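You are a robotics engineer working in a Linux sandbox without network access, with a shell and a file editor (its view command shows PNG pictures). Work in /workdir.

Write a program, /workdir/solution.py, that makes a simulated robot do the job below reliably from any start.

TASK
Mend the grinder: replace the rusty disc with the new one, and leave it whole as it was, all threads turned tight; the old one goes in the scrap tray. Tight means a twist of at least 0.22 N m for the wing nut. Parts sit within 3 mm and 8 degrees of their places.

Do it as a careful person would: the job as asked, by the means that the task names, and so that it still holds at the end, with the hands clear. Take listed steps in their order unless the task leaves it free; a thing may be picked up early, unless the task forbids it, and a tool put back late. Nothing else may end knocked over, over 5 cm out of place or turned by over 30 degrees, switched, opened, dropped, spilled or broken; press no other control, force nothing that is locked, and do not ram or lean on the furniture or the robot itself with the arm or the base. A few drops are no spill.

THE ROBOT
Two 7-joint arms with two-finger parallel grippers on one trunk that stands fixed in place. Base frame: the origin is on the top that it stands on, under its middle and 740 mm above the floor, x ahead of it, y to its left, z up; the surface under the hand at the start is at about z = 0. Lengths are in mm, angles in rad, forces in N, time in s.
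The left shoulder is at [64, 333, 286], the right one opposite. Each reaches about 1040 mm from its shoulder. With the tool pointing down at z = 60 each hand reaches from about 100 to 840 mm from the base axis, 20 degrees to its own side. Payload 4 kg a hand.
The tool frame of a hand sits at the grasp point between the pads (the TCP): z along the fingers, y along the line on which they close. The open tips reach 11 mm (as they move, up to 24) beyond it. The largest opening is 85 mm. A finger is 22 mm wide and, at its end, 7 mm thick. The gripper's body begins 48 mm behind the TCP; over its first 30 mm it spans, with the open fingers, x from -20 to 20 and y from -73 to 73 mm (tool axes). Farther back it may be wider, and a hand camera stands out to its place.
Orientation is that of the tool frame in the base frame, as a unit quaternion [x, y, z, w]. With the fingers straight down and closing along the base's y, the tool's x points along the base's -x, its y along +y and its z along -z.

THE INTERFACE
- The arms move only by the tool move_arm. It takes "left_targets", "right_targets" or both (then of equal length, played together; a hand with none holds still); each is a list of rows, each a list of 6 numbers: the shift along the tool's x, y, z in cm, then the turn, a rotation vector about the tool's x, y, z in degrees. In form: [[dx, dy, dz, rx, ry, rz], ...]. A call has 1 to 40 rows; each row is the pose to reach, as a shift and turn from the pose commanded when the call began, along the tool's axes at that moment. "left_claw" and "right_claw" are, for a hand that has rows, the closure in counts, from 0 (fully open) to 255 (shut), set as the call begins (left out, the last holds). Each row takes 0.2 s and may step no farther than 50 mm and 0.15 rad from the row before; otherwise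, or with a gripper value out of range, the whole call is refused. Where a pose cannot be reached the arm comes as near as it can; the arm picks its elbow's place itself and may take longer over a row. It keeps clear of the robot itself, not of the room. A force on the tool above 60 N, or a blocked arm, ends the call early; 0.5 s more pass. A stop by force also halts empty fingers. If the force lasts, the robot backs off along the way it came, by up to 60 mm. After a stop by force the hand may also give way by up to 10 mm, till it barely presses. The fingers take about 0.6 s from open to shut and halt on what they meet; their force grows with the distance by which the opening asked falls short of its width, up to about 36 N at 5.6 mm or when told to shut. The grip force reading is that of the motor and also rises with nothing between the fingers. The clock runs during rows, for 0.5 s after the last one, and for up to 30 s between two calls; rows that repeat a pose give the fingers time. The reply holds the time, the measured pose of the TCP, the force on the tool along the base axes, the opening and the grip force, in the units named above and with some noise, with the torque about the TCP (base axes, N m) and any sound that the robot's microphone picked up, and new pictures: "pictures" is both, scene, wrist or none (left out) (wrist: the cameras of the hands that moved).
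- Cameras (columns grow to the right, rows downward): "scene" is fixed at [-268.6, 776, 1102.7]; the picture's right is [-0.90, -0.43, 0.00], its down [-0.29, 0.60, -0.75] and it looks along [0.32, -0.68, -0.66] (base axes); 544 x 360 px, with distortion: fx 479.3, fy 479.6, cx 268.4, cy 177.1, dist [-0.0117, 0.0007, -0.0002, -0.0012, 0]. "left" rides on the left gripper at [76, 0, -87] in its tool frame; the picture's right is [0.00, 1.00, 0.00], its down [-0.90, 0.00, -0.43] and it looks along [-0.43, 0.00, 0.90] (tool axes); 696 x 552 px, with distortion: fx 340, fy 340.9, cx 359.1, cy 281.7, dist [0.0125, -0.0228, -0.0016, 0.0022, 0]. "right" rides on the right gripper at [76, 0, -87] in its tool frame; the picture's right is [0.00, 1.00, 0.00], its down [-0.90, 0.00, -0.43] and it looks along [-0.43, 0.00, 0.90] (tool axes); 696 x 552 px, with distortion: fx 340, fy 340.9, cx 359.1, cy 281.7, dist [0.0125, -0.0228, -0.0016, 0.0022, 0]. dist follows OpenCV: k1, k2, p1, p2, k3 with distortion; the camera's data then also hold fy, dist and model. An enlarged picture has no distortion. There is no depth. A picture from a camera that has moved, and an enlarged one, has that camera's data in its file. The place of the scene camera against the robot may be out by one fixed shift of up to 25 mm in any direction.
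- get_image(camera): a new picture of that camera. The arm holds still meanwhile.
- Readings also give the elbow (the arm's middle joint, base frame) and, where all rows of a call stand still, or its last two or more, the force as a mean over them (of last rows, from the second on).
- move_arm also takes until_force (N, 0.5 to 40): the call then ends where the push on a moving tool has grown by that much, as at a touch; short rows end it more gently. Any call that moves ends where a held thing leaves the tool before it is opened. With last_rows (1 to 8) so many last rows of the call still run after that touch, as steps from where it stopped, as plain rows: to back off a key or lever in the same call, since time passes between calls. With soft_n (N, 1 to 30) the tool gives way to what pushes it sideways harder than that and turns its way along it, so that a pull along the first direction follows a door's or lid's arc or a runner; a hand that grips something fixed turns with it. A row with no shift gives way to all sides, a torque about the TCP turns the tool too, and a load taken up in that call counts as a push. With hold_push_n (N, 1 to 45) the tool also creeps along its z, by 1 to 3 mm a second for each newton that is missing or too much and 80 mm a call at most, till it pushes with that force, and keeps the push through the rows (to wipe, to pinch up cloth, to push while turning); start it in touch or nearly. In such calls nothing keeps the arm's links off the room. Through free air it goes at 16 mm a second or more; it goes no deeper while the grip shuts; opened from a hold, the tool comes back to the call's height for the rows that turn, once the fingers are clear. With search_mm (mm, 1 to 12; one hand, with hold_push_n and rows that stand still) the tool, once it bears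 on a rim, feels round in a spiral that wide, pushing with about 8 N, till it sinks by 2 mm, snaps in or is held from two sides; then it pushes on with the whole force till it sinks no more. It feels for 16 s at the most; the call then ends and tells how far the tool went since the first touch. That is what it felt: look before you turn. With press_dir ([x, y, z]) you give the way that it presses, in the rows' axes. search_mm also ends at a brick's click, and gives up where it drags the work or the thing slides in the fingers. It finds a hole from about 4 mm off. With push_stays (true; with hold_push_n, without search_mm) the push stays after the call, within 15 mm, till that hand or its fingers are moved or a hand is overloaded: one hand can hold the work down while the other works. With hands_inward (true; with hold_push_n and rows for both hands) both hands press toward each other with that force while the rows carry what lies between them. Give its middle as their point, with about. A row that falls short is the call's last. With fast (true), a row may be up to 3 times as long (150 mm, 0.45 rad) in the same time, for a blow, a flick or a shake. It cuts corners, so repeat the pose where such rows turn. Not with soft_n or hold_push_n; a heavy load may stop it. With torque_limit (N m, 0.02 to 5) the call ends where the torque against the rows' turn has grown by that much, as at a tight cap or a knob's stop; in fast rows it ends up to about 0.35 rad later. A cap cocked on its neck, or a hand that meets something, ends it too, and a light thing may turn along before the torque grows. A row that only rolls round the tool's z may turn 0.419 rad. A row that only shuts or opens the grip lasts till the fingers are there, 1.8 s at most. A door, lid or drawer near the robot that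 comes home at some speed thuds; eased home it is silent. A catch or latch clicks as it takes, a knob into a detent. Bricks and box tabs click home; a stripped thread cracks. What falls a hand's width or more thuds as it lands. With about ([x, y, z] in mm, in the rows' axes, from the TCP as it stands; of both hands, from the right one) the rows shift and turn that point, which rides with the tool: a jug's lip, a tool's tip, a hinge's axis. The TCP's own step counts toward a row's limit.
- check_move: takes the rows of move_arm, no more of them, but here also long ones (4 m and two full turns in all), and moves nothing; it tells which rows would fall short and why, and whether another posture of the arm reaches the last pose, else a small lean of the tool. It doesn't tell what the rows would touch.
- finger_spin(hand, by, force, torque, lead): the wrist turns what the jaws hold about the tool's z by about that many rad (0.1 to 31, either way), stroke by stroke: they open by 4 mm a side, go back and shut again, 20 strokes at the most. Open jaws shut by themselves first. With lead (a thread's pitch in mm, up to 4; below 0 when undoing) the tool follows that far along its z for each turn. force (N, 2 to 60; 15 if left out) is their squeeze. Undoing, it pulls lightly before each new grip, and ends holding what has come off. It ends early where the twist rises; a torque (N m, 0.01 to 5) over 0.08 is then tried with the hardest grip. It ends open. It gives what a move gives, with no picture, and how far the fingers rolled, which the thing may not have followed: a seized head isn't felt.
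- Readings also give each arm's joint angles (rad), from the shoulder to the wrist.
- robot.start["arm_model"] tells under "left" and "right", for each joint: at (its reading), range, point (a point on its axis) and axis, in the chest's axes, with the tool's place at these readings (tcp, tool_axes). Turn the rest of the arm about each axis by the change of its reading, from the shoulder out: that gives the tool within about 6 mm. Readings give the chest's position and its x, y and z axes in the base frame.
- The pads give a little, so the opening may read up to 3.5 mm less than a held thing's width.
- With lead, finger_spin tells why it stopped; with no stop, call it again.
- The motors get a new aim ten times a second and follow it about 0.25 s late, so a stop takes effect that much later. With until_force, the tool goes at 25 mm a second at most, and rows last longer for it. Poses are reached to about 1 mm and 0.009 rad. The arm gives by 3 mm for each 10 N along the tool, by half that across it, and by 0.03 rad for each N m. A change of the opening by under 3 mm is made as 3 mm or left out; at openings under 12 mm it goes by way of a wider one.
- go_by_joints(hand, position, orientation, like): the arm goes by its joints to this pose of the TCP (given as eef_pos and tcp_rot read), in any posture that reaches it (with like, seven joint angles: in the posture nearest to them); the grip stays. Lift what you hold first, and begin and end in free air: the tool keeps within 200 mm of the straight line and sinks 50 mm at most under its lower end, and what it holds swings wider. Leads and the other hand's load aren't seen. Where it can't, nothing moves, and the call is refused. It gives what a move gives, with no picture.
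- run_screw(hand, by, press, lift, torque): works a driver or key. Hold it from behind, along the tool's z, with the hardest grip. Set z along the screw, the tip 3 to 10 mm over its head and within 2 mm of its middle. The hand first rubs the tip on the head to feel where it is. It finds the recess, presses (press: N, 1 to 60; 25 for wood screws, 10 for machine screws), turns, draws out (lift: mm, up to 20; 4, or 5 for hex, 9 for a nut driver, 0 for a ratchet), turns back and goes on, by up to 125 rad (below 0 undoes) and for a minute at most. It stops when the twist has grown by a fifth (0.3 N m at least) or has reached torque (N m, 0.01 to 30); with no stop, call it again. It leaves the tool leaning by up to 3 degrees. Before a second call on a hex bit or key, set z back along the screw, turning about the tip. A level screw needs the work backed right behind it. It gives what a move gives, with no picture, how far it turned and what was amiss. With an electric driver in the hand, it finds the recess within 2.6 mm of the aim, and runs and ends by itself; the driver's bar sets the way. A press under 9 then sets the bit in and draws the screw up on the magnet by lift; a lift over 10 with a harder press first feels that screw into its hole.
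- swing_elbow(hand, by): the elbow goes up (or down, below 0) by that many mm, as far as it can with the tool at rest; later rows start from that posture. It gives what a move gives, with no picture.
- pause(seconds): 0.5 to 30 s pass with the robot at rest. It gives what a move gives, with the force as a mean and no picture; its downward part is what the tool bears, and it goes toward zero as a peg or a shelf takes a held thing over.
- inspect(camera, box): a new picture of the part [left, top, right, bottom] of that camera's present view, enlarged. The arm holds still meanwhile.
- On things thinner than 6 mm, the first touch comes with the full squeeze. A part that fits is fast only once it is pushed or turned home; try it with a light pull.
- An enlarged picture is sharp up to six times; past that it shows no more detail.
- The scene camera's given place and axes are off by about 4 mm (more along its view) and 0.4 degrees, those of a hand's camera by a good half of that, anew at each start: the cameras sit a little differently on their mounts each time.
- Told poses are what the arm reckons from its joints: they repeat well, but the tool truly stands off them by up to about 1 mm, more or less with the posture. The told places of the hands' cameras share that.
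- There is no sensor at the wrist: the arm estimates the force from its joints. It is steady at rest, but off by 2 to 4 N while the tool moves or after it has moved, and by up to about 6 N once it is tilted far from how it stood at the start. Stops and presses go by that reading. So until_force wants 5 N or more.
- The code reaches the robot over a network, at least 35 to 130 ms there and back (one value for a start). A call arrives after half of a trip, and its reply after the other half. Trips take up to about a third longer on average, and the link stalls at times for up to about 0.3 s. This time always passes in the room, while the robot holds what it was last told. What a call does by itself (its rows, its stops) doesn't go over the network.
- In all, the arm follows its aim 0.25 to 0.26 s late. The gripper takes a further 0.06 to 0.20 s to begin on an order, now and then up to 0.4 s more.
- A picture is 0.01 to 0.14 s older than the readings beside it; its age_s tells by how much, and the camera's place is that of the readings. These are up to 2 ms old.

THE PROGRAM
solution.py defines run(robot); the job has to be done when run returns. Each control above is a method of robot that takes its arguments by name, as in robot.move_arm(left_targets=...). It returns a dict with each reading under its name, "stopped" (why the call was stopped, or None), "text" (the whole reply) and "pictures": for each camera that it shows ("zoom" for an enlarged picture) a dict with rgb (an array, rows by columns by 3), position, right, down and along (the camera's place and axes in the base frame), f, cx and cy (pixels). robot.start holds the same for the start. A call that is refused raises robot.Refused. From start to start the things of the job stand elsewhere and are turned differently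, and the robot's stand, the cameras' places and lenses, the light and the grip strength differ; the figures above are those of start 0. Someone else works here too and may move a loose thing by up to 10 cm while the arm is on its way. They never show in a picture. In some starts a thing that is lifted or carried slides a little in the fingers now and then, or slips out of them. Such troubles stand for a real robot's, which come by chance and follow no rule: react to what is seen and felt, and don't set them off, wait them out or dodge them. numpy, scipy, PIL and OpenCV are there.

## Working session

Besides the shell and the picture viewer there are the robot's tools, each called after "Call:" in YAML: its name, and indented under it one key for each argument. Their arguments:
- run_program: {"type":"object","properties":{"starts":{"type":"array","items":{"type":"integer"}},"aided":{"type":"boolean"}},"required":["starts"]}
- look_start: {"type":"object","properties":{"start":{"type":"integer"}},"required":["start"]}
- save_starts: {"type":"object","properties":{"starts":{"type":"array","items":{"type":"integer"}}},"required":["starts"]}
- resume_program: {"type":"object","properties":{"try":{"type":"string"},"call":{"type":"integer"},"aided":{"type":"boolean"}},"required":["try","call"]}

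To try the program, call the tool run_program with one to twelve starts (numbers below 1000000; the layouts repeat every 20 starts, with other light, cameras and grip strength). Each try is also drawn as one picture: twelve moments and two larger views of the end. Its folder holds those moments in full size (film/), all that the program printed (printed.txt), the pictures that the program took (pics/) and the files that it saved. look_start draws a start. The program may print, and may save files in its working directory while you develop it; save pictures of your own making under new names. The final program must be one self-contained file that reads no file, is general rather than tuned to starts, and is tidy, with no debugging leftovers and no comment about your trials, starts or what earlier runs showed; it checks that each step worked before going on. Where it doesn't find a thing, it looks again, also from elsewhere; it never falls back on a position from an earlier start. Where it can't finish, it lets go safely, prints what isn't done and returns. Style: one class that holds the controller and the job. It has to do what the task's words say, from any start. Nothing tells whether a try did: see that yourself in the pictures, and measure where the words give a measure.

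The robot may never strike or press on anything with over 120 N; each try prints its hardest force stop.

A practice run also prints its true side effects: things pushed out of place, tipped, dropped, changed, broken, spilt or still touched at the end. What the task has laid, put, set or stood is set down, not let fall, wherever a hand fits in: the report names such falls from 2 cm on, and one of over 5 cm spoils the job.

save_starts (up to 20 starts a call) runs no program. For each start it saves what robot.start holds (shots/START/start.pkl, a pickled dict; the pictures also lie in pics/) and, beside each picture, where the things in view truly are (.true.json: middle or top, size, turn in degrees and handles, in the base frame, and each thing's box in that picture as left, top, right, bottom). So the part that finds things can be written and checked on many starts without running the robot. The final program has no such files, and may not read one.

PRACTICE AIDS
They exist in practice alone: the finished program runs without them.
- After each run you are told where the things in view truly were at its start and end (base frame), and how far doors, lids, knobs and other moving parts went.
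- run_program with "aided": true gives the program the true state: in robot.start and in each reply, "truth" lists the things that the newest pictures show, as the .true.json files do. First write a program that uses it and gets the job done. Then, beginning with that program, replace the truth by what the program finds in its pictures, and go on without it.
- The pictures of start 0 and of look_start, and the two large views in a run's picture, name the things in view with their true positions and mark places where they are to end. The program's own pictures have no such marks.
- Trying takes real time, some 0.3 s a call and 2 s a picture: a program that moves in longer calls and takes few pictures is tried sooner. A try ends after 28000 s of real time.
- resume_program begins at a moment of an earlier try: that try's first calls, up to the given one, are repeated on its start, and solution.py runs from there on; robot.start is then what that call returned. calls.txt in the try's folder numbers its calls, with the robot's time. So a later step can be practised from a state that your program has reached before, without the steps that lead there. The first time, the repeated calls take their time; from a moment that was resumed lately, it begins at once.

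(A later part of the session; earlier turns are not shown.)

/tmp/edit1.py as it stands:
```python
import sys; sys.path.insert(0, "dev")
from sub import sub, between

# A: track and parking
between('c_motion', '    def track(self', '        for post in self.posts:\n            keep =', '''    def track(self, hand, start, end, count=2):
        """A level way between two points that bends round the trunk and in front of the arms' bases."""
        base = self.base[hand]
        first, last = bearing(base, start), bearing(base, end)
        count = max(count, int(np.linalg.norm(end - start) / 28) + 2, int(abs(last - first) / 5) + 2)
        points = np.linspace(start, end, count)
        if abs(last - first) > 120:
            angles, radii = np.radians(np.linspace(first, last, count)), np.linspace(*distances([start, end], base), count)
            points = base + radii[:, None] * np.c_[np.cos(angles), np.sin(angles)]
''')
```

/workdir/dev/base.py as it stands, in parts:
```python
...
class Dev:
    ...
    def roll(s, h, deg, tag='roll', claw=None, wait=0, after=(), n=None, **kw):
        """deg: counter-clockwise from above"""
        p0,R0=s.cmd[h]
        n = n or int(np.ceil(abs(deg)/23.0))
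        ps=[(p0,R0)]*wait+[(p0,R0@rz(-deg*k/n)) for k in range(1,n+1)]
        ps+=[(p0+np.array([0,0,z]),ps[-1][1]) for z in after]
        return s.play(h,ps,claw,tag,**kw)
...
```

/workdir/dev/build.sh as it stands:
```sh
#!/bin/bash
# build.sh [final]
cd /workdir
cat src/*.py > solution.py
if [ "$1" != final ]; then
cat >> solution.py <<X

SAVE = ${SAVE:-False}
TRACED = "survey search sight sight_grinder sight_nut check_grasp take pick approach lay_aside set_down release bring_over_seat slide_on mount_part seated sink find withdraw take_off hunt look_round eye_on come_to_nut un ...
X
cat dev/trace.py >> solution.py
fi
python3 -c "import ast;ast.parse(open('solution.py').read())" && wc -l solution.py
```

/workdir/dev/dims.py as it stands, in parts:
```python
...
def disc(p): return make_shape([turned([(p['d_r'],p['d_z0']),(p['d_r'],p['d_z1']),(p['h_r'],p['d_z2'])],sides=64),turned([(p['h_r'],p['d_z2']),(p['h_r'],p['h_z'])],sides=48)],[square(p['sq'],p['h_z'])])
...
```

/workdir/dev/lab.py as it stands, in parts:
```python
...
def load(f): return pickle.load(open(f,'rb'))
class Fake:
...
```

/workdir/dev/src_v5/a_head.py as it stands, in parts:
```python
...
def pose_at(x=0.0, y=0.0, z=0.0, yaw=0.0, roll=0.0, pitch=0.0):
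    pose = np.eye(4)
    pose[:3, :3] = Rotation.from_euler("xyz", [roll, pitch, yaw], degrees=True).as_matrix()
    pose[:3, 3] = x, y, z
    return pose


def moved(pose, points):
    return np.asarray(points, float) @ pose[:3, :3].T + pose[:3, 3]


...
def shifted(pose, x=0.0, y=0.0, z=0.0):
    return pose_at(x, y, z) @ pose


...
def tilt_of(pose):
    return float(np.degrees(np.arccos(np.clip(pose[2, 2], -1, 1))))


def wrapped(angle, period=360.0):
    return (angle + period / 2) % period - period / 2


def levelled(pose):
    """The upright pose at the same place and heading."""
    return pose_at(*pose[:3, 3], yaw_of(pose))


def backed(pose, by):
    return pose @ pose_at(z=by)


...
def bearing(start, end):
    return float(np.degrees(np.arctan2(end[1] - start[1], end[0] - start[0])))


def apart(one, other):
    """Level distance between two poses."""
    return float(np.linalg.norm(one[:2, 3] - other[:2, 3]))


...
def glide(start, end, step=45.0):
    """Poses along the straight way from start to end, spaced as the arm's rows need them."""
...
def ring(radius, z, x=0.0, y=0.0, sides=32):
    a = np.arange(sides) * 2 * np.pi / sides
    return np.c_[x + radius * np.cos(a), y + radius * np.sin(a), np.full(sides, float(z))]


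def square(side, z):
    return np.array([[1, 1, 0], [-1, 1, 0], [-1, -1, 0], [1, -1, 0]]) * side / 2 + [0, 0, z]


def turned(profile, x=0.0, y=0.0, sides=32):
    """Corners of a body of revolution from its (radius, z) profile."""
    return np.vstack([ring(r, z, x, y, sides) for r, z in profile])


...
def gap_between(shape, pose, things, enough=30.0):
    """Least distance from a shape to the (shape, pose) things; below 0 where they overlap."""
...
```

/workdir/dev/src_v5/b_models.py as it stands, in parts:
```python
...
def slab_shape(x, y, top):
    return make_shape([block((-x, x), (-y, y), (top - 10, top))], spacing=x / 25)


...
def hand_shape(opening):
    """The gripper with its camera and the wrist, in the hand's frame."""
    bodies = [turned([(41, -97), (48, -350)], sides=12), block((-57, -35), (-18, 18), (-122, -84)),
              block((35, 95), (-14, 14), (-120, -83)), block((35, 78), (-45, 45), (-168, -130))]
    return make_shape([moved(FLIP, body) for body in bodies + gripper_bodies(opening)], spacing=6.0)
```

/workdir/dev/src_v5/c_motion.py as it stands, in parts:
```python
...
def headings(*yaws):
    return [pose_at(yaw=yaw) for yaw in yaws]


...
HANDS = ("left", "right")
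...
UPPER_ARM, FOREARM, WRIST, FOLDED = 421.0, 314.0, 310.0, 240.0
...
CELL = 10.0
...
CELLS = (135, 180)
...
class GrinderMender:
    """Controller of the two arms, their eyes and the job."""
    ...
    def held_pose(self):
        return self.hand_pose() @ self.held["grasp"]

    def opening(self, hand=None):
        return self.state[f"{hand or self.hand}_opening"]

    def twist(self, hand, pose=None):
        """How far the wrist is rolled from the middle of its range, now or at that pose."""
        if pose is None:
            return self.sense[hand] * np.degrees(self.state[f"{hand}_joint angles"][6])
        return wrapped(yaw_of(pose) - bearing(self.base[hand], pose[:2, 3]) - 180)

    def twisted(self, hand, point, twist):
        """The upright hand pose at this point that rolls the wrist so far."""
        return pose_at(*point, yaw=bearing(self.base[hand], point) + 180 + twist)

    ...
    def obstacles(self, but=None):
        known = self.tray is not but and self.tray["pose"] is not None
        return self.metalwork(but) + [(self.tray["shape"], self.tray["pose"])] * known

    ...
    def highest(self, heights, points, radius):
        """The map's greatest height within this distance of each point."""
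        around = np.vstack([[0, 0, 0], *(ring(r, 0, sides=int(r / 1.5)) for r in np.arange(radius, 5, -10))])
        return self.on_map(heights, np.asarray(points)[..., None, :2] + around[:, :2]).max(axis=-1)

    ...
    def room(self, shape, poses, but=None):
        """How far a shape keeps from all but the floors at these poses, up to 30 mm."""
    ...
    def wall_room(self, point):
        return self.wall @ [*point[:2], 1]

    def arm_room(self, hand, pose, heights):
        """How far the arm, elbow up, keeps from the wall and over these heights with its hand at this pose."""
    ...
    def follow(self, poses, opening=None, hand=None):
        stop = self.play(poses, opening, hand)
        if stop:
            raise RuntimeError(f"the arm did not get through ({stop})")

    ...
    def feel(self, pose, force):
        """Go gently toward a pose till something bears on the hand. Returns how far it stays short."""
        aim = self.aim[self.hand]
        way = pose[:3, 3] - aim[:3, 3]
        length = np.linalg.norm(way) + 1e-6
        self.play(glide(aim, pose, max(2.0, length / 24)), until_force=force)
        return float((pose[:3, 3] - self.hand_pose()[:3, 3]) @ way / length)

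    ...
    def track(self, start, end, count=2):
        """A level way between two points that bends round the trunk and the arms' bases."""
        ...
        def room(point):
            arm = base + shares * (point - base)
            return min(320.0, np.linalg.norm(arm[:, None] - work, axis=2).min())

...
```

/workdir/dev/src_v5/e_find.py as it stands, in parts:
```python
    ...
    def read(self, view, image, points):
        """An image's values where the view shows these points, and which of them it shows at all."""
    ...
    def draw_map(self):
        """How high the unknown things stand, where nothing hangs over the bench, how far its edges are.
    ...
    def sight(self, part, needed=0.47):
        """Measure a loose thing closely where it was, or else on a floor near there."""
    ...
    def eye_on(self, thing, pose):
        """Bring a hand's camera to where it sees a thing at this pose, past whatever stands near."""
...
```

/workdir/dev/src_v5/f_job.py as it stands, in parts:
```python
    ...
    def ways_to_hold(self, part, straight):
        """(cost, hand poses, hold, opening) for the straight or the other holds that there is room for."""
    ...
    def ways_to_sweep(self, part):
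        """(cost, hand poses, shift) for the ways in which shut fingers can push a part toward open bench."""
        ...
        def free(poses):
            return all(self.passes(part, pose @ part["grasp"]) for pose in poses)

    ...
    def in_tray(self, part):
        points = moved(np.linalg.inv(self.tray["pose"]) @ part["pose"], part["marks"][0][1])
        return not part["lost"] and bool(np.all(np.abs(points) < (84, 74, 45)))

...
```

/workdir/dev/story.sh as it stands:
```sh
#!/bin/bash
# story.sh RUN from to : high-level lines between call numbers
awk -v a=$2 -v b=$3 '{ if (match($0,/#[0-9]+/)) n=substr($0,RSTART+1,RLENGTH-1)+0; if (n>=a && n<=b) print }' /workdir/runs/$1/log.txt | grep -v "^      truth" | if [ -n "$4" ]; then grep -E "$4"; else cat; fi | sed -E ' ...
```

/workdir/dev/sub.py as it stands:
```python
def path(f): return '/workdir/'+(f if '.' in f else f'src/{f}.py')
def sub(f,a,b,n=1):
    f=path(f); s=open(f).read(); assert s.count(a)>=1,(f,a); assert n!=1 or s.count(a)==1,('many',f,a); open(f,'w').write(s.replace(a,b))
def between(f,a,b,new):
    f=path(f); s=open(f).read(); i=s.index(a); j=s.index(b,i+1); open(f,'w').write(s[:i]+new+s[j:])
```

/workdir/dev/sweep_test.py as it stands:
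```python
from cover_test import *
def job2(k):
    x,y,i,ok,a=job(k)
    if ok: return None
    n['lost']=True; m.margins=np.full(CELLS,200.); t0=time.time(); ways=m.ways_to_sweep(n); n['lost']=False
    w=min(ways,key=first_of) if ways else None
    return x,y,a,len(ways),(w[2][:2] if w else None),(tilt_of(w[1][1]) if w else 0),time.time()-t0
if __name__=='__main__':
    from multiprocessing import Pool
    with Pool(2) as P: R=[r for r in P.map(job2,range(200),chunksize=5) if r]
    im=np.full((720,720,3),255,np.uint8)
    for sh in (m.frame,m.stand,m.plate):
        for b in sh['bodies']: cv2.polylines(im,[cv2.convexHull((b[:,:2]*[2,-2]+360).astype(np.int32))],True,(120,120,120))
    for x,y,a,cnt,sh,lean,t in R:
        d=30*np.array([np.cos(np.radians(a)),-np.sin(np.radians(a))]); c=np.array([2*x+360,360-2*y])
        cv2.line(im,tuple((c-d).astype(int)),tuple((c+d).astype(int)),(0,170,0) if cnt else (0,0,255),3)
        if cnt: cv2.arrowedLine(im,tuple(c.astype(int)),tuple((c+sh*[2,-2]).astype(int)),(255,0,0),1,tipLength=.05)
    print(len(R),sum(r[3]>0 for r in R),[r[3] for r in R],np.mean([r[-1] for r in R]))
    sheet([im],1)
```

```bash
cd /workdir && cat >> /tmp/edit1.py <<'EOF'
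sub('c_motion', '''        sweep = wrapped(bearing(self.base[hand], goal[:2, 3]) - bearing(self.base[hand], start[:2, 3]))
''', '''        sweep = bearing(self.base[hand], goal[:2, 3]) - bearing(self.base[hand], start[:2, 3])
''')
sub('c_motion', 'track = self.track(start[:2, 3], goal[:2, 3], int(abs(turn) / 7.9) + 2)', 'track = self.track(hand, start[:2, 3], goal[:2, 3], int(abs(turn) / 7.9) + 2)')
sub('c_motion', '''        """Poses that take a hand to the goal, upright and no higher than the way calls for."""
        start = self.aim[hand]
''', '''        """Poses that take a hand to the goal, upright and no higher than the way calls for."""
        def lifted(pose, height):
            return shifted(pose, z=np.clip(LEAN_TOP, pose[2, 3], height) - pose[2, 3])

        start = self.aim[hand]
''')
sub('c_motion', 'marks = [start, shifted(start, z=heights[0] - start[2, 3])]', 'marks = [start, lifted(start, heights[0])]')
sub('c_motion', 'marks += [shifted(goal, z=heights[-1] - goal[2, 3]), goal]', 'marks += [lifted(goal, heights[-1]), goal]')
sub('c_motion', 'MOST_LEAN = 62.0\n', 'MOST_LEAN, LEAN_TOP = 62.0, 170.0\n')
between('c_motion', '        options, walls = [], ', '        for _, pose in sorted(options, key=first_of)[:8]', '''        options, outward = [], np.sign(base[1])
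        for radius, angle in itertools.product((150, 230, 320), range(-15, 136, 15)):
            point = moved(pose_at(*base, 480, outward * angle), [radius, 0, 0])
            if (room(point[:2]) > room(now) + 35
                    and min(map(self.wall_room, self.track(idle, now, point[:2]))) > min(130, self.wall_room(now) - 5)):
                pose = self.twisted(idle, point, np.clip(self.twist(idle), -150, 150))
                options.append((0.15 * np.linalg.norm(point[:2] - now) - room(point[:2]), pose))
''')
sub('c_motion', '"""Move the other hand up and away from where this one is going to work."""', '"""Move the other hand up and to its own side, away from where this one is going to work."""')
sub('e_find', '''                    views, self.stand, way, [(thing["shape"], way)], 1.0)))
        self.draw_map()
        backward = self.grinder["pose"][:2, 1]
        self.wall = np.r_[-backward, np.max(self.ground[self.margins > 0] @ backward) + CELL]
''', '''                    views, self.stand, way, [(thing["shape"], way)], 1.0)))
                backward = self.grinder["pose"][:2, 1]
                self.wall = np.r_[-backward, np.max(self.ground[self.margins > 0] @ backward) + CELL]
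        self.draw_map()
''')

# B: straighten
sub('c_motion', '''    def reachable(self, hand, poses):''', '''    def straighten(self, hand):
        """Bring an empty hand that leans upright again, by the first way that is free."""
        start, shape = self.aim[hand], hand_shape(round(self.opening(hand)))
        for rise, shift in itertools.product((80, 40, 0), [np.zeros(3), *ring(60, 0, sides=6)]):
            poses = glide(start, shifted(levelled(start), *shift + [0, 0, rise]))
            if self.room(shape, poses[1::2]) > 5 and self.reachable(hand, poses):
                return self.follow(poses, hand=hand)

    def reachable(self, hand, poses):''')
sub('f_job', '''                self.feel(backed(self.aim[self.hand], 60), 22)
''', '''                self.feel(backed(self.aim[self.hand], 60), 22)
        for hand in HANDS:
            if tilt_of(self.aim[hand]) > 25 and not self.held:
                self.straighten(hand)
''')

# C: plate
sub('c_motion', 'slab_shape(84, 61, 10)', 'slab_shape(84, 61, PLATE_TOP)')
sub('b_models', 'turned([(28, 10), (28, 85)])', 'turned([(28, PLATE_TOP), (28, 85)])')
sub('b_models', 'TRAY_FLOOR = 4.0\n', 'PLATE_TOP = 12.0\nTRAY_FLOOR = 4.0\n')

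# D: disc
sub('a_head', 'rims of holes on upward faces and plain lines', 'rims of holes in its top or its foot, and plain lines')
sub('a_head', '''    up = np.array([0.0, 0.0, 1.0])
    for loop in loops:
        edges += [(a, b, up, up, True, 2.0) for a, b in zip(loop, np.roll(loop, -1, axis=0))]
    edges += [(np.array(a, float), np.array(b, float), 0 * up, 0 * up, True, 1.0) for a, b in lines]
''', '''    for loop in loops:
        face = np.array([0, 0, np.sign(loop[0, 2] - 1)])
        edges += [(a, b, face, face, True, 2.0) for a, b in zip(loop, np.roll(loop, -1, axis=0))]
    edges += [(np.array(a, float), np.array(b, float), np.zeros(3), np.zeros(3), True, 1.0) for a, b in lines]
''')
sub('b_models', '[square(12.9, 28)])', '[square(12.9, 28), square(12.9, 0.5)])')
sub('b_models', '    for turn in around:\n        edgewise', '    for turn in headings(*range(0, 360, 15)):\n        edgewise')

# E: span
sub('c_motion', '''        """How far the arm, elbow up, keeps from the wall and over these heights with its hand at this pose."""''',
 '''        """How far the arm, elbow up, keeps from its limits, the wall and these heights with its hand at this pose."""''')
sub('c_motion', '''        return min(self.wall_room(elbow) - 150, np.min(forearm[:, 2] - 40 - self.highest(heights, forearm, 100)))''',
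 '''        return min(span - FOLDED, UPPER_ARM + FOREARM - span, self.wall_room(elbow) - 150,
                   np.min(forearm[:, 2] - 40 - self.highest(heights, forearm, 100)))''')
sub('f_job', '''                if self.highest(self.covered, moved(pose, part["shape"]["points"][::40]), 15).any():
''', '''                if (self.highest(self.covered, moved(pose, part["shape"]["points"][::40]), 15).any()
                        or self.arm_room(self.hand, end, heights) < 5):
''')

# F: tray
sub('f_job', '''        """Look for a part that is not where it should be; it may have dropped onto its own seat."""
''', '''        """Look for a part that is not where it should be; it may have knocked the tray or dropped onto its seat."""
        near_tray = apart(part["pose"], self.tray["pose"]) < 300
        if near_tray and part["kind"] != "nut" and self.eye_on(self.tray, self.tray["pose"]):
            self.sight(self.tray)
''')

# G: set the fallen disc down again
sub('b_models', '''"pose": None, "mounted": False, "tight": False, "lost": False, "grasp": None, "straight": True}''',
 '''"pose": None, "mounted": False, "tight": False, "lost": False, "fell": False,
            "grasp": None, "straight": True}''')
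sub('c_motion', '''part["pose"], part["lost"], self.held = self.held_pose(), True, None''', '''part["pose"], part["lost"], part["fell"], self.held = self.held_pose(), True, True, None''')
sub('f_job', '''        self.held["pose"], self.held = pose, None
''', '''        self.held["pose"], self.held["fell"], self.held = pose, False, None
''')
sub('f_job', '''        """Set the old disc down in the middle of the tray."""
''', '''        """Set the old disc down in the middle of the tray, also where it has fallen in and a hand can get at it."""
        disc["fell"] = False
        if self.in_tray(disc) and not self.ways_to_hold(disc, True):
            return
''')
sub('f_job', '''* (not self.in_tray(self.rusty))''', '''* (self.rusty["fell"] or not self.in_tray(self.rusty))''')
EOF
python3 /tmp/edit1.py && dev/build.sh && cat dev/sweep_test.py && cat dev/lab.py
```

```text
Traceback (most recent call last):
  File "/tmp/edit1.py", line 83, in <module>
    sub('b_models', '    for turn in around:\n        edgewise', '    for turn in headings(*range(0, 360, 15)):\n        edgewise')
    ~~~^^^^^^^^^^^^^^^^^^^^^^^^^^^^^^^^^^^^^^^^^^^^^^^^^^^^^^^^^^^^^^^^^^^^^^^^^^^^^^^^^^^^^^^^^^^^^^^^^^^^^^^^^^^^^^^^^^^^^^^^^^^^
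  File "/workdir/dev/sub.py", line 3, in sub
    f=path(f); s=open(f).read(); assert s.count(a)>=1,(f,a); assert n!=1 or s.count(a)==1,('many',f,a); open(f,'w').write(s.replace(a,b))
                                        ^^^^^^^^^^^^^
AssertionError: ('/workdir/src/b_models.py', '    for turn in around:\n        edgewise')
```

```bash
cd /workdir && python3 - <<'EOF'
s=open('/tmp/edit1.py').read()
i=s.index("sub('b_models', '    for turn in around")
rest=s[i:].replace("sub('b_models'","sub('c_motion'")
exec('import sys; sys.path.insert(0,"dev")\nfrom sub import sub, between\n'+rest)
EOF
dev/build.sh && diff <(cat dev/src_v5/*.py) <(cat src/*.py) | grep -c '^[<>]'; cat dev/sweep_test.py dev/lab.py
```

```text
2177 solution.py
101
from cover_test import *
def job2(k):
    x,y,i,ok,a=job(k)
    if ok: return None
    n['lost']=True; m.margins=np.full(CELLS,200.); t0=time.time(); ways=m.ways_to_sweep(n); n['lost']=False
    w=min(ways,key=first_of) if ways else None
    return x,y,a,len(ways),(w[2][:2] if w else None),(tilt_of(w[1][1]) if w else 0),time.time()-t0
if __name__=='__main__':
    from multiprocessing import Pool
    with Pool(2) as P: R=[r for r in P.map(job2,range(200),chunksize=5) if r]
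    im=np.full((720,720,3),255,np.uint8)
    for sh in (m.frame,m.stand,m.plate):
        for b in sh['bodies']: cv2.polylines(im,[cv2.convexHull((b[:,:2]*[2,-2]+360).astype(np.int32))],True,(120,120,120))
    for x,y,a,cnt,sh,lean,t in R:
        d=30*np.array([np.cos(np.radians(a)),-np.sin(np.radians(a))]); c=np.array([2*x+360,360-2*y])
        cv2.line(im,tuple((c-d).astype(int)),tuple((c+d).astype(int)),(0,170,0) if cnt else (0,0,255),3)
        if cnt: cv2.arrowedLine(im,tuple(c.astype(int)),tuple((c+sh*[2,-2]).astype(int)),(255,0,0),1,tipLength=.05)
    print(len(R),sum(r[3]>0 for r in R),[r[3] for r in R],np.mean([r[-1] for r in R]))
    sheet([im],1)
import pickle,glob,json,sys,time,os
src=''.join(open(f).read() for f in sorted(glob.glob('/workdir/src/*.py')))
exec(src)
np.set_printoptions(precision=2,suppress=True,linewidth=200)
def load(f): return pickle.load(open(f,'rb'))
class Fake:
    def __init__(s,d): s.start=d
    def get_image(s,camera): return {'pictures':{camera:s.start['pictures'][camera]}}
def mender(start):
    m=GrinderMender(Fake(load(f'/workdir/shots/{start}/start.pkl')))
    for h in HANDS: m.calibrate(h)
    return m
def truth(start):
    T={}
    for c in ('scene','left','right'):
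        for t in json.load(open(f'/workdir/shots/{start}/pics/000_{c}.true.json'))['things']:
            if 'centre' in t: T[t['name']]=t
            else: T.setdefault(t['name'],dict(t,centre=t['top']))
    return T
def draw(v,view,things,k=1.0,gain=1.0):
    im=np.clip(view['rgb'][...,::-1]*gain,0,255).astype(np.uint8); im=cv2.resize(im,None,fx=k,fy=k,interpolation=cv2.INTER_CUBIC)
    for i,(sh,po) in enumerate(things):
        idx=v.outline(view,sh,po,[t for j,t in enumerate(things) if j!=i])
        px,_=v.project(view,moved(po,sh['points'][idx]))
        for q in (px+0.5)*k-0.5: cv2.circle(im,(int(q[0]*16),int(q[1]*16)),16,[(0,255,0),(255,0,255),(0,255,255),(255,255,0),(0,0,255)][i%5],-1,cv2.LINE_AA,4)
    return im
def sheet(ims,cols,f='/workdir/dev/t.png'):
    H=max(i.shape[0] for i in ims);W=max(i.shape[1] for i in ims)
    out=np.zeros((H*((len(ims)+cols-1)//cols),W*cols,3),np.uint8)
    for n,i in enumerate(ims): out[n//cols*H:n//cols*H+i.shape[0],n%cols*W:n%cols*W+i.shape[1]]=i
    cv2.imwrite(f,out)
def six(T): return np.r_[T[:3,3],np.degrees(Rotation.from_matrix(T[:3,:3]).as_rotvec())]
def replay(run,n,start=None):
    """mender + view for saved picture n of a run"""
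    picture,hand,state,mount,corr=load(f'/workdir/runs/{run}/p{n:04d}.pkl')
    m=GrinderMender(Fake(load('/workdir/shots/0/start.pkl')))
    m.state=state; m.mount=mount; m.correction=corr; m.hand=hand
    m.margins=np.full(CELLS,200.)
    v=m.make_view(picture,hand)
    return m,v
def classes(v):
    c=v['colours']; out=np.zeros(v['rgb'].shape,np.uint8)
    for k,col in (('wood',(60,140,60)),('metal',(220,220,220)),('rust',(0,160,255)),('red',(0,0,255))): out[c[k]]=col
    out[~v['clear']]//=3
    return out
```

```bash
cd /workdir && cat dev/cover_test.py | head -40; cat > dev/plate_test.py <<'EOF'
from lab import *
m=GrinderMender(Fake(load('/workdir/shots/0/start.pkl')))
m.grinder['pose']=pose_at(500,0,0,0); m.tray['pose']=pose_at(500,500)
m.clutter=np.zeros(CELLS); m.margins=np.full(CELLS,200.)
for p in m.parts: p['mounted']=False; p['pose']=pose_at(800,600)
n=m.nuts[0]
def job(a):
    x,y,yaw,r=a
    n['pose']=m.grinder['pose']@pose_at(x,y,12,yaw)@n['rests'][r]
    if gap_between(n['shape'],n['pose'],m.obstacles(n))<0: return None
    s=len(m.ways_to_hold(n,True)); o=len(m.ways_to_hold(n,False)) if not s else -1
    w=-1
    if not s and not o:
        n['lost']=True; w=len(m.ways_to_sweep(n)); n['lost']=False
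    return a,s,o,w
if __name__=='__main__':
    from multiprocessing import Pool
    A=[(x,y,yaw,r) for x,y in ((-57,18),(-45,0),(-65,0),(-40,30),(-60,35),(-40,-35),(0,45),(-75,20)) for yaw in (0,45,90,135) for r in (0,2)]
    with Pool(2) as P:
        for r in P.map(job,A):
            if r and r[1]==0 and r[2]==0: print(r)
EOF
cd dev && OMP_NUM_THREADS=1 timeout 550 python3 plate_test.py
```

```text
from lab import *
m=mender(9); m.clutter=np.zeros(CELLS); m.hand='right'
m.place_grinder(pose_at(400,0,0,0)); n=m.nuts[0]; n['mounted']=False; m.nuts[1]['pose']=m.seat_of(m.nuts[1])
def job(k):
    rng=np.random.default_rng(k)
    while True:
        r=rng.uniform(30,170); a=rng.uniform(0,6.283); p=np.array([400+r*np.cos(a),r*np.sin(a),0]); i=k%4
        n['pose']=None
        pts=p+ring(21,0,sides=8); lv=m.floor_level(pts)
        if lv.min()!=lv.max(): continue
        pose=pose_at(p[0],p[1],lv[0],rng.uniform(0,360))@n['rests'][[0,1,-2,-1][i]]
        if gap_between(n['shape'],pose,m.obstacles(n))>0.5: break
    n['pose']=pose
    m.landing=lambda *a:(0,None)
    ok=2 if m.ways_to_hold(n,True) else 1 if m.ways_to_hold(n,False) else 0
    return p[0]-400,p[1],i,ok,yaw_of(pose)
if __name__=='__main__':
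    from multiprocessing import Pool
    with Pool(2) as P: R=np.array(P.map(job,range(600)))
    r=np.hypot(R[:,0],R[:,1])
    for i in range(4): print(round(tilt_of(n['rests'][[0,1,-2,-1][i]])),[f"{lo}:{np.mean(R[(R[:,2]==i)&(r>=lo)&(r<lo+35),3]>0):.2f}" for lo in (30,65,100,135)])
    ims=[]
    for i in range(4):
        im=np.full((360,360,3),255,np.uint8)
        for sh in (m.frame,m.stand,m.plate):
            for b in sh['bodies']: cv2.polylines(im,[cv2.convexHull((b[:,:2]*[1,-1]+180).astype(np.int32))],True,(120,120,120))
        for x,y,_,ok,a in R[R[:,2]==i]:
            d=12*np.array([np.cos(np.radians(a)),-np.sin(np.radians(a))]); c=np.array([x+180,180-y])
            cv2.line(im,tuple((c-d).astype(int)),tuple((c+d).astype(int)),[(0,0,255),(0,170,0),(255,0,0)][int(ok)],2)
        ims.append(im)
    sheet(ims,4)
((-57, 18, 0, 0), 0, 0, 18)
((-57, 18, 0, 2), 0, 0, 26)
((-57, 18, 45, 2), 0, 0, 21)
((-57, 18, 135, 2), 0, 0, 30)
((-45, 0, 45, 0), 0, 0, 9)
((-45, 0, 90, 0), 0, 0, 12)
((-45, 0, 90, 2), 0, 0, 4)
((-45, 0, 135, 0), 0, 0, 9)
((-65, 0, 0, 2), 0, 0, 39)
((-40, 30, 0, 0), 0, 0, 0)
((-40, 30, 0, 2), 0, 0, 1)
((-40, 30, 45, 0), 0, 0, 1)
((-40, 30, 45, 2), 0, 0, 2)
((-40, 30, 90, 0), 0, 0, 1)
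((-40, 30, 90, 2), 0, 0, 5)
((-40, 30, 135, 0), 0, 0, 2)
((-40, 30, 135, 2), 0, 0, 3)
((-60, 35, 0, 2), 0, 0, 27)
((-60, 35, 45, 2), 0, 0, 28)
((-60, 35, 135, 2), 0, 0, 21)
((-40, -35, 0, 0), 0, 0, 10)
((-40, -35, 0, 2), 0, 0, 8)
((-40, -35, 45, 2), 0, 0, 9)
((-40, -35, 90, 0), 0, 0, 8)
((-40, -35, 90, 2), 0, 0, 5)
((-40, -35, 135, 0), 0, 0, 13)
((-40, -35, 135, 2), 0, 0, 13)
((-75, 20, 0, 2), 0, 0, 29)
```

```bash
cd /workdir && dev/build.sh && cat dev/inject.py >> solution.py
```

```text
2177 solution.py
```

Call:
run_program:
  starts: [84,87,90,95,88,91,94,96]
  aided: true

```text
start 84: the program ran to its end; ended at 1817 s after 921 calls; force stops 0; side effects: none; picture: runs/026_start84/film.png
truly, at the start (base frame, mm): new disc middle [334.0, -234.0, 14.0], turned -76.0 degrees; pressure bridge middle [290.0, -64.0, 153.0], turned -45.0 degrees; wing nut middle [239.0, -13.0, 152.0], turned -45.0 degrees; wing nut middle [341.0, -115.0, 152.0], turned -45.0 degrees; rusty disc middle [290.0, -64.0, 114.0], turned -45.0 degrees; scrap tray top [143.0, 133.0, 4.0], turned -33.0 degrees; scrubbing brush middle [323.0, 398.0, 42.0], turned -39.0 degrees; scrap tray middle [143.0, 133.0, 20.0], turned -33.0 degrees
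truly, at the end (base frame, mm): new disc middle [290.0, -64.0, 114.0], turned -45.0 degrees; pressure bridge middle [290.0, -64.0, 153.0], turned 135.0 degrees; wing nut middle [341.0, -115.0, 152.0], turned -86.0 degrees; wing nut middle [239.0, -13.0, 152.0], turned 112.0 degrees; rusty disc middle [21.0, 143.0, 18.0], turned -55.0 degrees; scrap tray top [20.0, 145.0, 4.0], turned -36.0 degrees; scrap tray middle [20.0, 145.0, 20.0], turned -36.0 degrees
drop first wing nut [374, -48, 136] t 205.6
Trouble: the first wing nut slipped out of the fingers.
drop second wing nut [318, 63, 124] t 437.0
Trouble: the second wing nut slipped out of the fingers.
drop rusty disc [211, 14, 166] t 551.5
Trouble: the rusty disc slipped out of the fingers.
Trouble: the rusty disc slipped out of the fingers.
Trouble: the rusty disc slipped out of the fingers.
drop bridge [500, 61, 35] t 879.6
Trouble: the bridge slipped out of the fingers.
Trouble: neither hand gets hold of the first wing nut where it lies.
Trouble: neither hand gets hold of the second wing nut where it lies.
Trouble: the second wing nut slipped out of the fingers.
Trouble: the second wing nut is not where it should be.
The grinder is mended.
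t 1817.4 calls 921 real 2378

start 87: the program ran to its end; ended at 1354 s after 739 calls; force stops 0; side effects: mill bridge was dropped, not set down; mill plate old was dropped, not set down; picture: runs/026_start87/film.png
truly, at the start (base frame, mm): new disc middle [260.0, -316.0, 14.0], turned 72.0 degrees; pressure bridge middle [219.0, -64.0, 153.0], turned -45.0 degrees; wing nut middle [168.0, -13.0, 152.0], turned -45.0 degrees; wing nut middle [270.0, -115.0, 152.0], turned -45.0 degrees; rusty disc middle [219.0, -64.0, 114.0], turned -45.0 degrees; scrap tray top [93.0, 125.0, 4.0], turned -42.0 degrees; leaflet middle [592.0, -97.0, 133.0], turned -33.0 degrees
truly, at the end (base frame, mm): new disc middle [260.0, -316.0, 14.0], turned 72.0 degrees; pressure bridge middle [351.0, -142.0, 12.0], turned -99.0 degrees; wing nut middle [285.0, 70.0, 11.0], turned 64.0 degrees; wing nut middle [370.0, -209.0, 11.0], turned -105.0 degrees; rusty disc middle [340.0, 180.0, 14.0], turned 91.0 degrees; scrap tray top [28.0, 201.0, 4.0], turned -26.0 degrees; scrubbing brush middle [252.0, 398.0, 42.0], turned -39.0 degrees; scrap tray middle [28.0, 201.0, 20.0], turned -26.0 degrees; leaflet middle [662.0, -51.0, 133.0], turned -51.0 degrees
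drop first wing nut [370, -210, 89] t 199.1
Trouble: the first wing nut slipped out of the fingers.
drop second wing nut [284, 69, 114] t 430.8
Trouble: the second wing nut slipped out of the fingers.
drop bridge [287, -147, 167] t 504.9
Trouble: the bridge slipped out of the fingers.
drop rusty disc [172, 0, 166] t 577.3
Trouble: the rusty disc slipped out of the fingers.
Trouble: neither hand gets hold of the rusty disc where it lies.
Trouble: neither hand gets hold of the rusty disc where it lies.
Trouble: neither hand gets hold of the rusty disc where it lies.
Trouble: this hand does not reach the tray.
drop rusty disc [385, -5, 236] t 1007.6
Trouble: this hand does not reach the tray.
Trouble: this hand does not reach the tray.
Trouble: this hand does not reach the tray.
Trouble: this hand does not reach the tray.
Trouble: this hand does not reach the tray.
Trouble: this hand does not reach the tray.
Trouble: this hand does not reach the tray.
Not done: scrap the rusty disc; fit the new disc; fit the bridge; tighten the first wing nut; tighten the second wing nut.
t 1354.0 calls 739 real 1779

start 90: the program ran to its end; ended at 1382 s after 718 calls; force stops 0; side effects: mill plate old was dropped, not set down; mill bridge was dropped, not set down; picture: runs/026_start90/film.png
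truly, at the start (base frame, mm): new disc middle [536.0, -207.0, 14.0], turned 148.0 degrees; pressure bridge middle [361.0, -134.0, 153.0], turned -45.0 degrees; wing nut middle [310.0, -83.0, 152.0], turned -45.0 degrees; wing nut middle [412.0, -185.0, 152.0], turned -45.0 degrees; rusty disc middle [361.0, -134.0, 114.0], turned -45.0 degrees; scrap tray top [194.0, 39.0, 4.0], turned -18.0 degrees; leaflet middle [738.0, -102.0, 133.0], turned -41.0 degrees
truly, at the end (base frame, mm): new disc middle [360.0, -135.0, 114.0], turned 135.0 degrees; pressure bridge middle [361.0, -135.0, 153.0], turned -45.0 degrees; wing nut middle [310.0, -83.0, 152.0], turned -87.0 degrees; wing nut middle [412.0, -185.0, 152.0], turned 90.0 degrees; rusty disc middle [202.0, 65.0, 18.0], turned -110.0 degrees; scrap tray top [203.0, 65.0, 4.0], turned -5.0 degrees; scrap tray middle [203.0, 65.0, 20.0], turned -5.0 degrees; noodle bowl middle [177.0, 488.0, 43.0], turned -45.0 degrees
drop bridge [454, -300, 133] t 413.1
Trouble: the bridge slipped out of the fingers.
drop rusty disc [299, -90, 166] t 474.7
Trouble: the rusty disc slipped out of the fingers.
drop rusty disc [124, -60, 95] t 663.6
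Trouble: the rusty disc slipped out of the fingers.
Trouble: the bridge slipped out of the fingers.
drop bridge [486, -200, 166] t 927.0
Trouble: the bridge slipped out of the fingers.
The grinder is mended.
t 1381.8 calls 718 real 1816

start 95: the program ran to its end; ended at 1594 s after 860 calls; force stops 0; side effects: none; picture: runs/026_start95/film.png
truly, at the start (base frame, mm): new disc middle [389.0, -201.0, 14.0], turned 115.0 degrees; pressure bridge middle [290.0, -64.0, 153.0], turned -45.0 degrees; wing nut middle [239.0, -13.0, 152.0], turned -45.0 degrees; wing nut middle [341.0, -115.0, 152.0], turned -45.0 degrees; rusty disc middle [290.0, -64.0, 114.0], turned -45.0 degrees; scrap tray top [118.0, 140.0, 4.0], turned -53.0 degrees; leaflet middle [660.0, -77.0, 133.0], turned -62.0 degrees
truly, at the end (base frame, mm): new disc middle [290.0, -64.0, 114.0], turned 45.0 degrees; pressure bridge middle [290.0, -64.0, 153.0], turned 135.0 degrees; wing nut middle [239.0, -13.0, 152.0], turned 108.0 degrees; wing nut middle [341.0, -115.0, 152.0], turned 106.0 degrees; rusty disc middle [119.0, 138.0, 18.0], turned -35.0 degrees; scrap tray top [118.0, 140.0, 4.0], turned -53.0 degrees; scrap tray middle [118.0, 140.0, 20.0], turned -53.0 degrees
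Trouble: the first wing nut slipped out of the fingers.
drop new disc [289, -132, 166] t 532.2
Trouble: the new disc slipped out of the fingers.
drop new disc [273, -115, 165] t 669.2
Trouble: the new disc slipped out of the fingers.
drop bridge [319, -324, 44] t 780.0
Trouble: the bridge slipped out of the fingers.
Trouble: the bridge is not where it should be.
drop second wing nut [300, 111, 90] t 1080.3
Trouble: the second wing nut slipped out of the fingers.
drop second wing nut [263, -3, 191] t 1143.7
Trouble: the second wing nut slipped out of the fingers.
Trouble: the second wing nut does not stand up.
The grinder is mended.
t 1594.4 calls 860 real 2169

start 88: the program ran to its end; ended at 2419 s after 1199 calls; force stops 0; side effects: none; picture: runs/026_start88/film.png
truly, at the start (base frame, mm): new disc middle [61.0, -199.0, 14.0], turned -88.0 degrees; pressure bridge middle [260.0, -50.0, 153.0], turned -90.0 degrees; wing nut middle [260.0, 22.0, 152.0], turned -90.0 degrees; wing nut middle [260.0, -122.0, 152.0], turned -90.0 degrees; rusty disc middle [260.0, -50.0, 114.0], turned -90.0 degrees; scrap tray top [206.0, 196.0, 4.0], turned -98.0 degrees; leaflet middle [463.0, -483.0, 133.0], turned -103.0 degrees
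truly, at the end (base frame, mm): new disc middle [260.0, -50.0, 114.0], turned -1.0 degrees; pressure bridge middle [259.0, -49.0, 153.0], turned 90.0 degrees; wing nut middle [260.0, -122.0, 152.0], turned 113.0 degrees; wing nut middle [260.0, 22.0, 152.0], turned -64.0 degrees; rusty disc middle [219.0, 243.0, 18.0], turned 46.0 degrees; scrap tray top [219.0, 246.0, 4.0], turned -108.0 degrees; scrap tray middle [219.0, 246.0, 20.0], turned -108.0 degrees
drop bridge [442, 159, 84] t 416.2
Trouble: the bridge slipped out of the fingers.
drop rusty disc [226, 46, 165] t 487.1
Trouble: the rusty disc slipped out of the fingers.
Trouble: the rusty disc has turned in the fingers.
Trouble: the rusty disc slipped out of the fingers.
Trouble: neither hand gets hold of the rusty disc where it lies.
drop first wing nut [400, -139, 53] t 935.8
Trouble: the first wing nut slipped out of the fingers.
drop first wing nut [262, -129, 166] t 999.8
Trouble: the first wing nut slipped out of the fingers.
Trouble: the arm did not get through (stopped in row 7 (left hand): the held thing left the tool; the commanded pose is now the measured one).
Trouble: the second wing nut is not where it should be.
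Trouble: neither hand gets hold of the second wing nut where it lies.
Trouble: the second wing nut is not where it should be.
Trouble: neither hand gets hold of the second wing nut where it lies.
Trouble: the arm did not get through (stopped in row 3 (left hand): the arm was blocked (hand on something outside); the commanded pose is now the measured one).
Trouble: the second wing nut slipped out of the fingers.
The grinder is mended.
t 2419.1 calls 1199 real 3121

start 91: the program ran to its end; ended at 1144 s after 620 calls; force stops 1, the hardest at 77 N; side effects: none; picture: runs/026_start91/film.png
truly, at the start (base frame, mm): new disc middle [529.0, -207.0, 14.0], turned 141.0 degrees; pressure bridge middle [361.0, -134.0, 153.0], turned -45.0 degrees; wing nut middle [310.0, -83.0, 152.0], turned -45.0 degrees; wing nut middle [412.0, -185.0, 152.0], turned -45.0 degrees; rusty disc middle [361.0, -134.0, 114.0], turned -45.0 degrees
truly, at the end (base frame, mm): new disc middle [529.0, -207.0, 14.0], turned 141.0 degrees; pressure bridge middle [240.0, 121.0, 23.0], turned 68.0 degrees; wing nut middle [392.0, 24.0, 11.0], turned 49.0 degrees; wing nut middle [394.0, -251.0, 11.0], turned 29.0 degrees; rusty disc middle [361.0, -134.0, 114.0], turned -45.0 degrees; scrap tray top [127.0, -123.0, 4.0], turned -26.0 degrees; scrap tray middle [127.0, -123.0, 20.0], turned -26.0 degrees
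drop first wing nut [393, -254, 156] t 198.5
Trouble: the first wing nut slipped out of the fingers.
drop second wing nut [393, 22, 87] t 418.6
Trouble: the second wing nut slipped out of the fingers.
Trouble: the arm did not get through (stopped in row 3 (left hand): the force on the tool passed its limit at 77 N (the readings are from after the stop); the commanded pose is now the measured one).
Trouble: the rusty disc is not where it should be.
Trouble: the rusty disc is not where it should be.
Trouble: the rusty disc is not where it should be.
Trouble: the rusty disc is not where it should be.
Trouble: the rusty disc is not where it should be.
Trouble: the rusty disc is not where it should be.
Trouble: the rusty disc is not where it should be.
Trouble: the rusty disc is not where it should be.
Not done: scrap the rusty disc; fit the new disc; fit the bridge; tighten the first wing nut; tighten the second wing nut.
t 1143.5 calls 620 real 1523

start 94: the program ran to its end; ended at 1091 s after 554 calls; force stops 0; side effects: none; picture: runs/026_start94/film.png
truly, at the start (base frame, mm): new disc middle [241.0, 119.0, 14.0], turned -53.0 degrees; pressure bridge middle [310.0, 300.0, 153.0], turned -90.0 degrees; wing nut middle [310.0, 372.0, 152.0], turned -90.0 degrees; wing nut middle [310.0, 228.0, 152.0], turned -90.0 degrees; rusty disc middle [310.0, 300.0, 114.0], turned -90.0 degrees; scrap tray top [266.0, 528.0, 4.0], turned -89.0 degrees; scrap tray middle [266.0, 528.0, 20.0], turned -89.0 degrees; scrubbing brush middle [659.0, 604.0, 42.0], turned -84.0 degrees; leaflet middle [547.0, -92.0, 133.0], turned -76.0 degrees
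truly, at the end (base frame, mm): new disc middle [310.0, 300.0, 114.0], turned 0.0 degrees; pressure bridge middle [310.0, 301.0, 153.0], turned -90.0 degrees; wing nut middle [310.0, 372.0, 152.0], turned -134.0 degrees; wing nut middle [310.0, 228.0, 152.0], turned 41.0 degrees; rusty disc middle [286.0, 566.0, 18.0], turned -164.0 degrees; scrap tray top [286.0, 566.0, 4.0], turned -97.0 degrees; scrap tray middle [286.0, 566.0, 20.0], turned -97.0 degrees
drop rusty disc [269, 430, 165] t 450.8
Trouble: the rusty disc slipped out of the fingers.
drop rusty disc [274, 573, 57] t 582.6
Trouble: the rusty disc slipped out of the fingers.
The grinder is mended.
t 1091.3 calls 554 real 1419

start 96: the program ran to its end; ended at 2268 s after 1250 calls; force stops 0; side effects: none; picture: runs/026_start96/film.png
truly, at the start (base frame, mm): new disc middle [106.0, -157.0, 14.0], turned -12.0 degrees; pressure bridge middle [260.0, -50.0, 153.0], turned -90.0 degrees; wing nut middle [260.0, 22.0, 152.0], turned -90.0 degrees; wing nut middle [260.0, -122.0, 152.0], turned -90.0 degrees; rusty disc middle [260.0, -50.0, 114.0], turned -90.0 degrees; scrap tray top [129.0, 164.0, 4.0], turned -75.0 degrees
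truly, at the end (base frame, mm): new disc middle [260.0, -50.0, 114.0], turned -93.0 degrees; pressure bridge middle [260.0, -50.0, 153.0], turned 90.0 degrees; wing nut middle [260.0, 22.0, 152.0], turned 7.0 degrees; wing nut middle [260.0, -122.0, 152.0], turned 5.0 degrees; rusty disc middle [130.0, 165.0, 18.0], turned -98.0 degrees; scrap tray top [129.0, 164.0, 4.0], turned -75.0 degrees; scrap tray middle [129.0, 164.0, 20.0], turned -75.0 degrees; leaflet middle [475.0, -442.0, 133.0], turned -99.0 degrees
Trouble: the first wing nut slipped out of the fingers.
drop second wing nut [291, -165, 166] t 421.2
Trouble: the second wing nut slipped out of the fingers.
drop bridge [260, -51, 166] t 486.0
Trouble: the bridge slipped out of the fingers.
drop bridge [283, -35, 166] t 562.8
Trouble: the bridge slipped out of the fingers.
drop new disc [158, -102, 115] t 722.2
Trouble: the new disc slipped out of the fingers.
Trouble: the arm did not get through (out of reach).
Trouble: the first wing nut did not take the thread.
drop first wing nut [241, -129, 166] t 1091.4
Trouble: the first wing nut slipped out of the fingers.
Trouble: the second wing nut slipped out of the fingers.
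Trouble: the second wing nut slipped out of the fingers.
Trouble: the second wing nut does not stand up.
Trouble: the second wing nut slipped out of the fingers.
Trouble: the second wing nut slipped out of the fingers.
The grinder is mended.
t 2268.1 calls 1250 real 2955
```

```bash
cd /workdir && cat dev/chk.sh && grep -n "passed its limit\|leant\|blocked" runs/026_start91/log.txt | cut -c1-260 | head; grep -c "" runs/026_start91/log.txt
```

```text
#!/bin/bash
# chk.sh RUN from to regex : story with shortened check texts
/workdir/dev/story.sh $1 $2 $3 "$4" 400 | sed -E 's/(right|left) hand would fall short: //; s/_targets//; s/row [0-9, ]+\(/(/; s/ \(1 is at the shoulder\)//; s/; it does with.*/ LEAN/; s/no clear posture reaches the last pose from here/NOPOST/; s/another posture of the arm reaches the last pose/OTHER/; s/hardest press of base, trunk or arm so far: [0-9]+ N//; s/ F[-0-9., ]+ o/ o/; s/; the commanded pose is now.*//' | cut -c1-${5:-150}
293:   #234 t518.2 l 3 {'left_claw': 90} (233.8 521.7 323.9 | r4.2 p2.4 y-61.6) F[5.9, -8.9, 4.3] Tz-0.03 o55.2 j7 -1.82 el[-84, 429, 668] stops so far: 1, the hardest at 77 N / stopped in row 3 (left hand): the force on the tool passed its limit at 77 N (the 
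294:!! approach: the arm did not get through (stopped in row 3 (left hand): the force on the tool passed its limit at 77 N (the readings are from after the stop); the commanded pose is now the measured one)
295:!! pick: the arm did not get through (stopped in row 3 (left hand): the force on the tool passed its limit at 77 N (the readings are from after the stop); the commanded pose is now the measured one)
296:!! take: the arm did not get through (stopped in row 3 (left hand): the force on the tool passed its limit at 77 N (the readings are from after the stop); the commanded pose is now the measured one)
297:!! scrap: the arm did not get through (stopped in row 3 (left hand): the force on the tool passed its limit at 77 N (the readings are from after the stop); the commanded pose is now the measured one)
729
```

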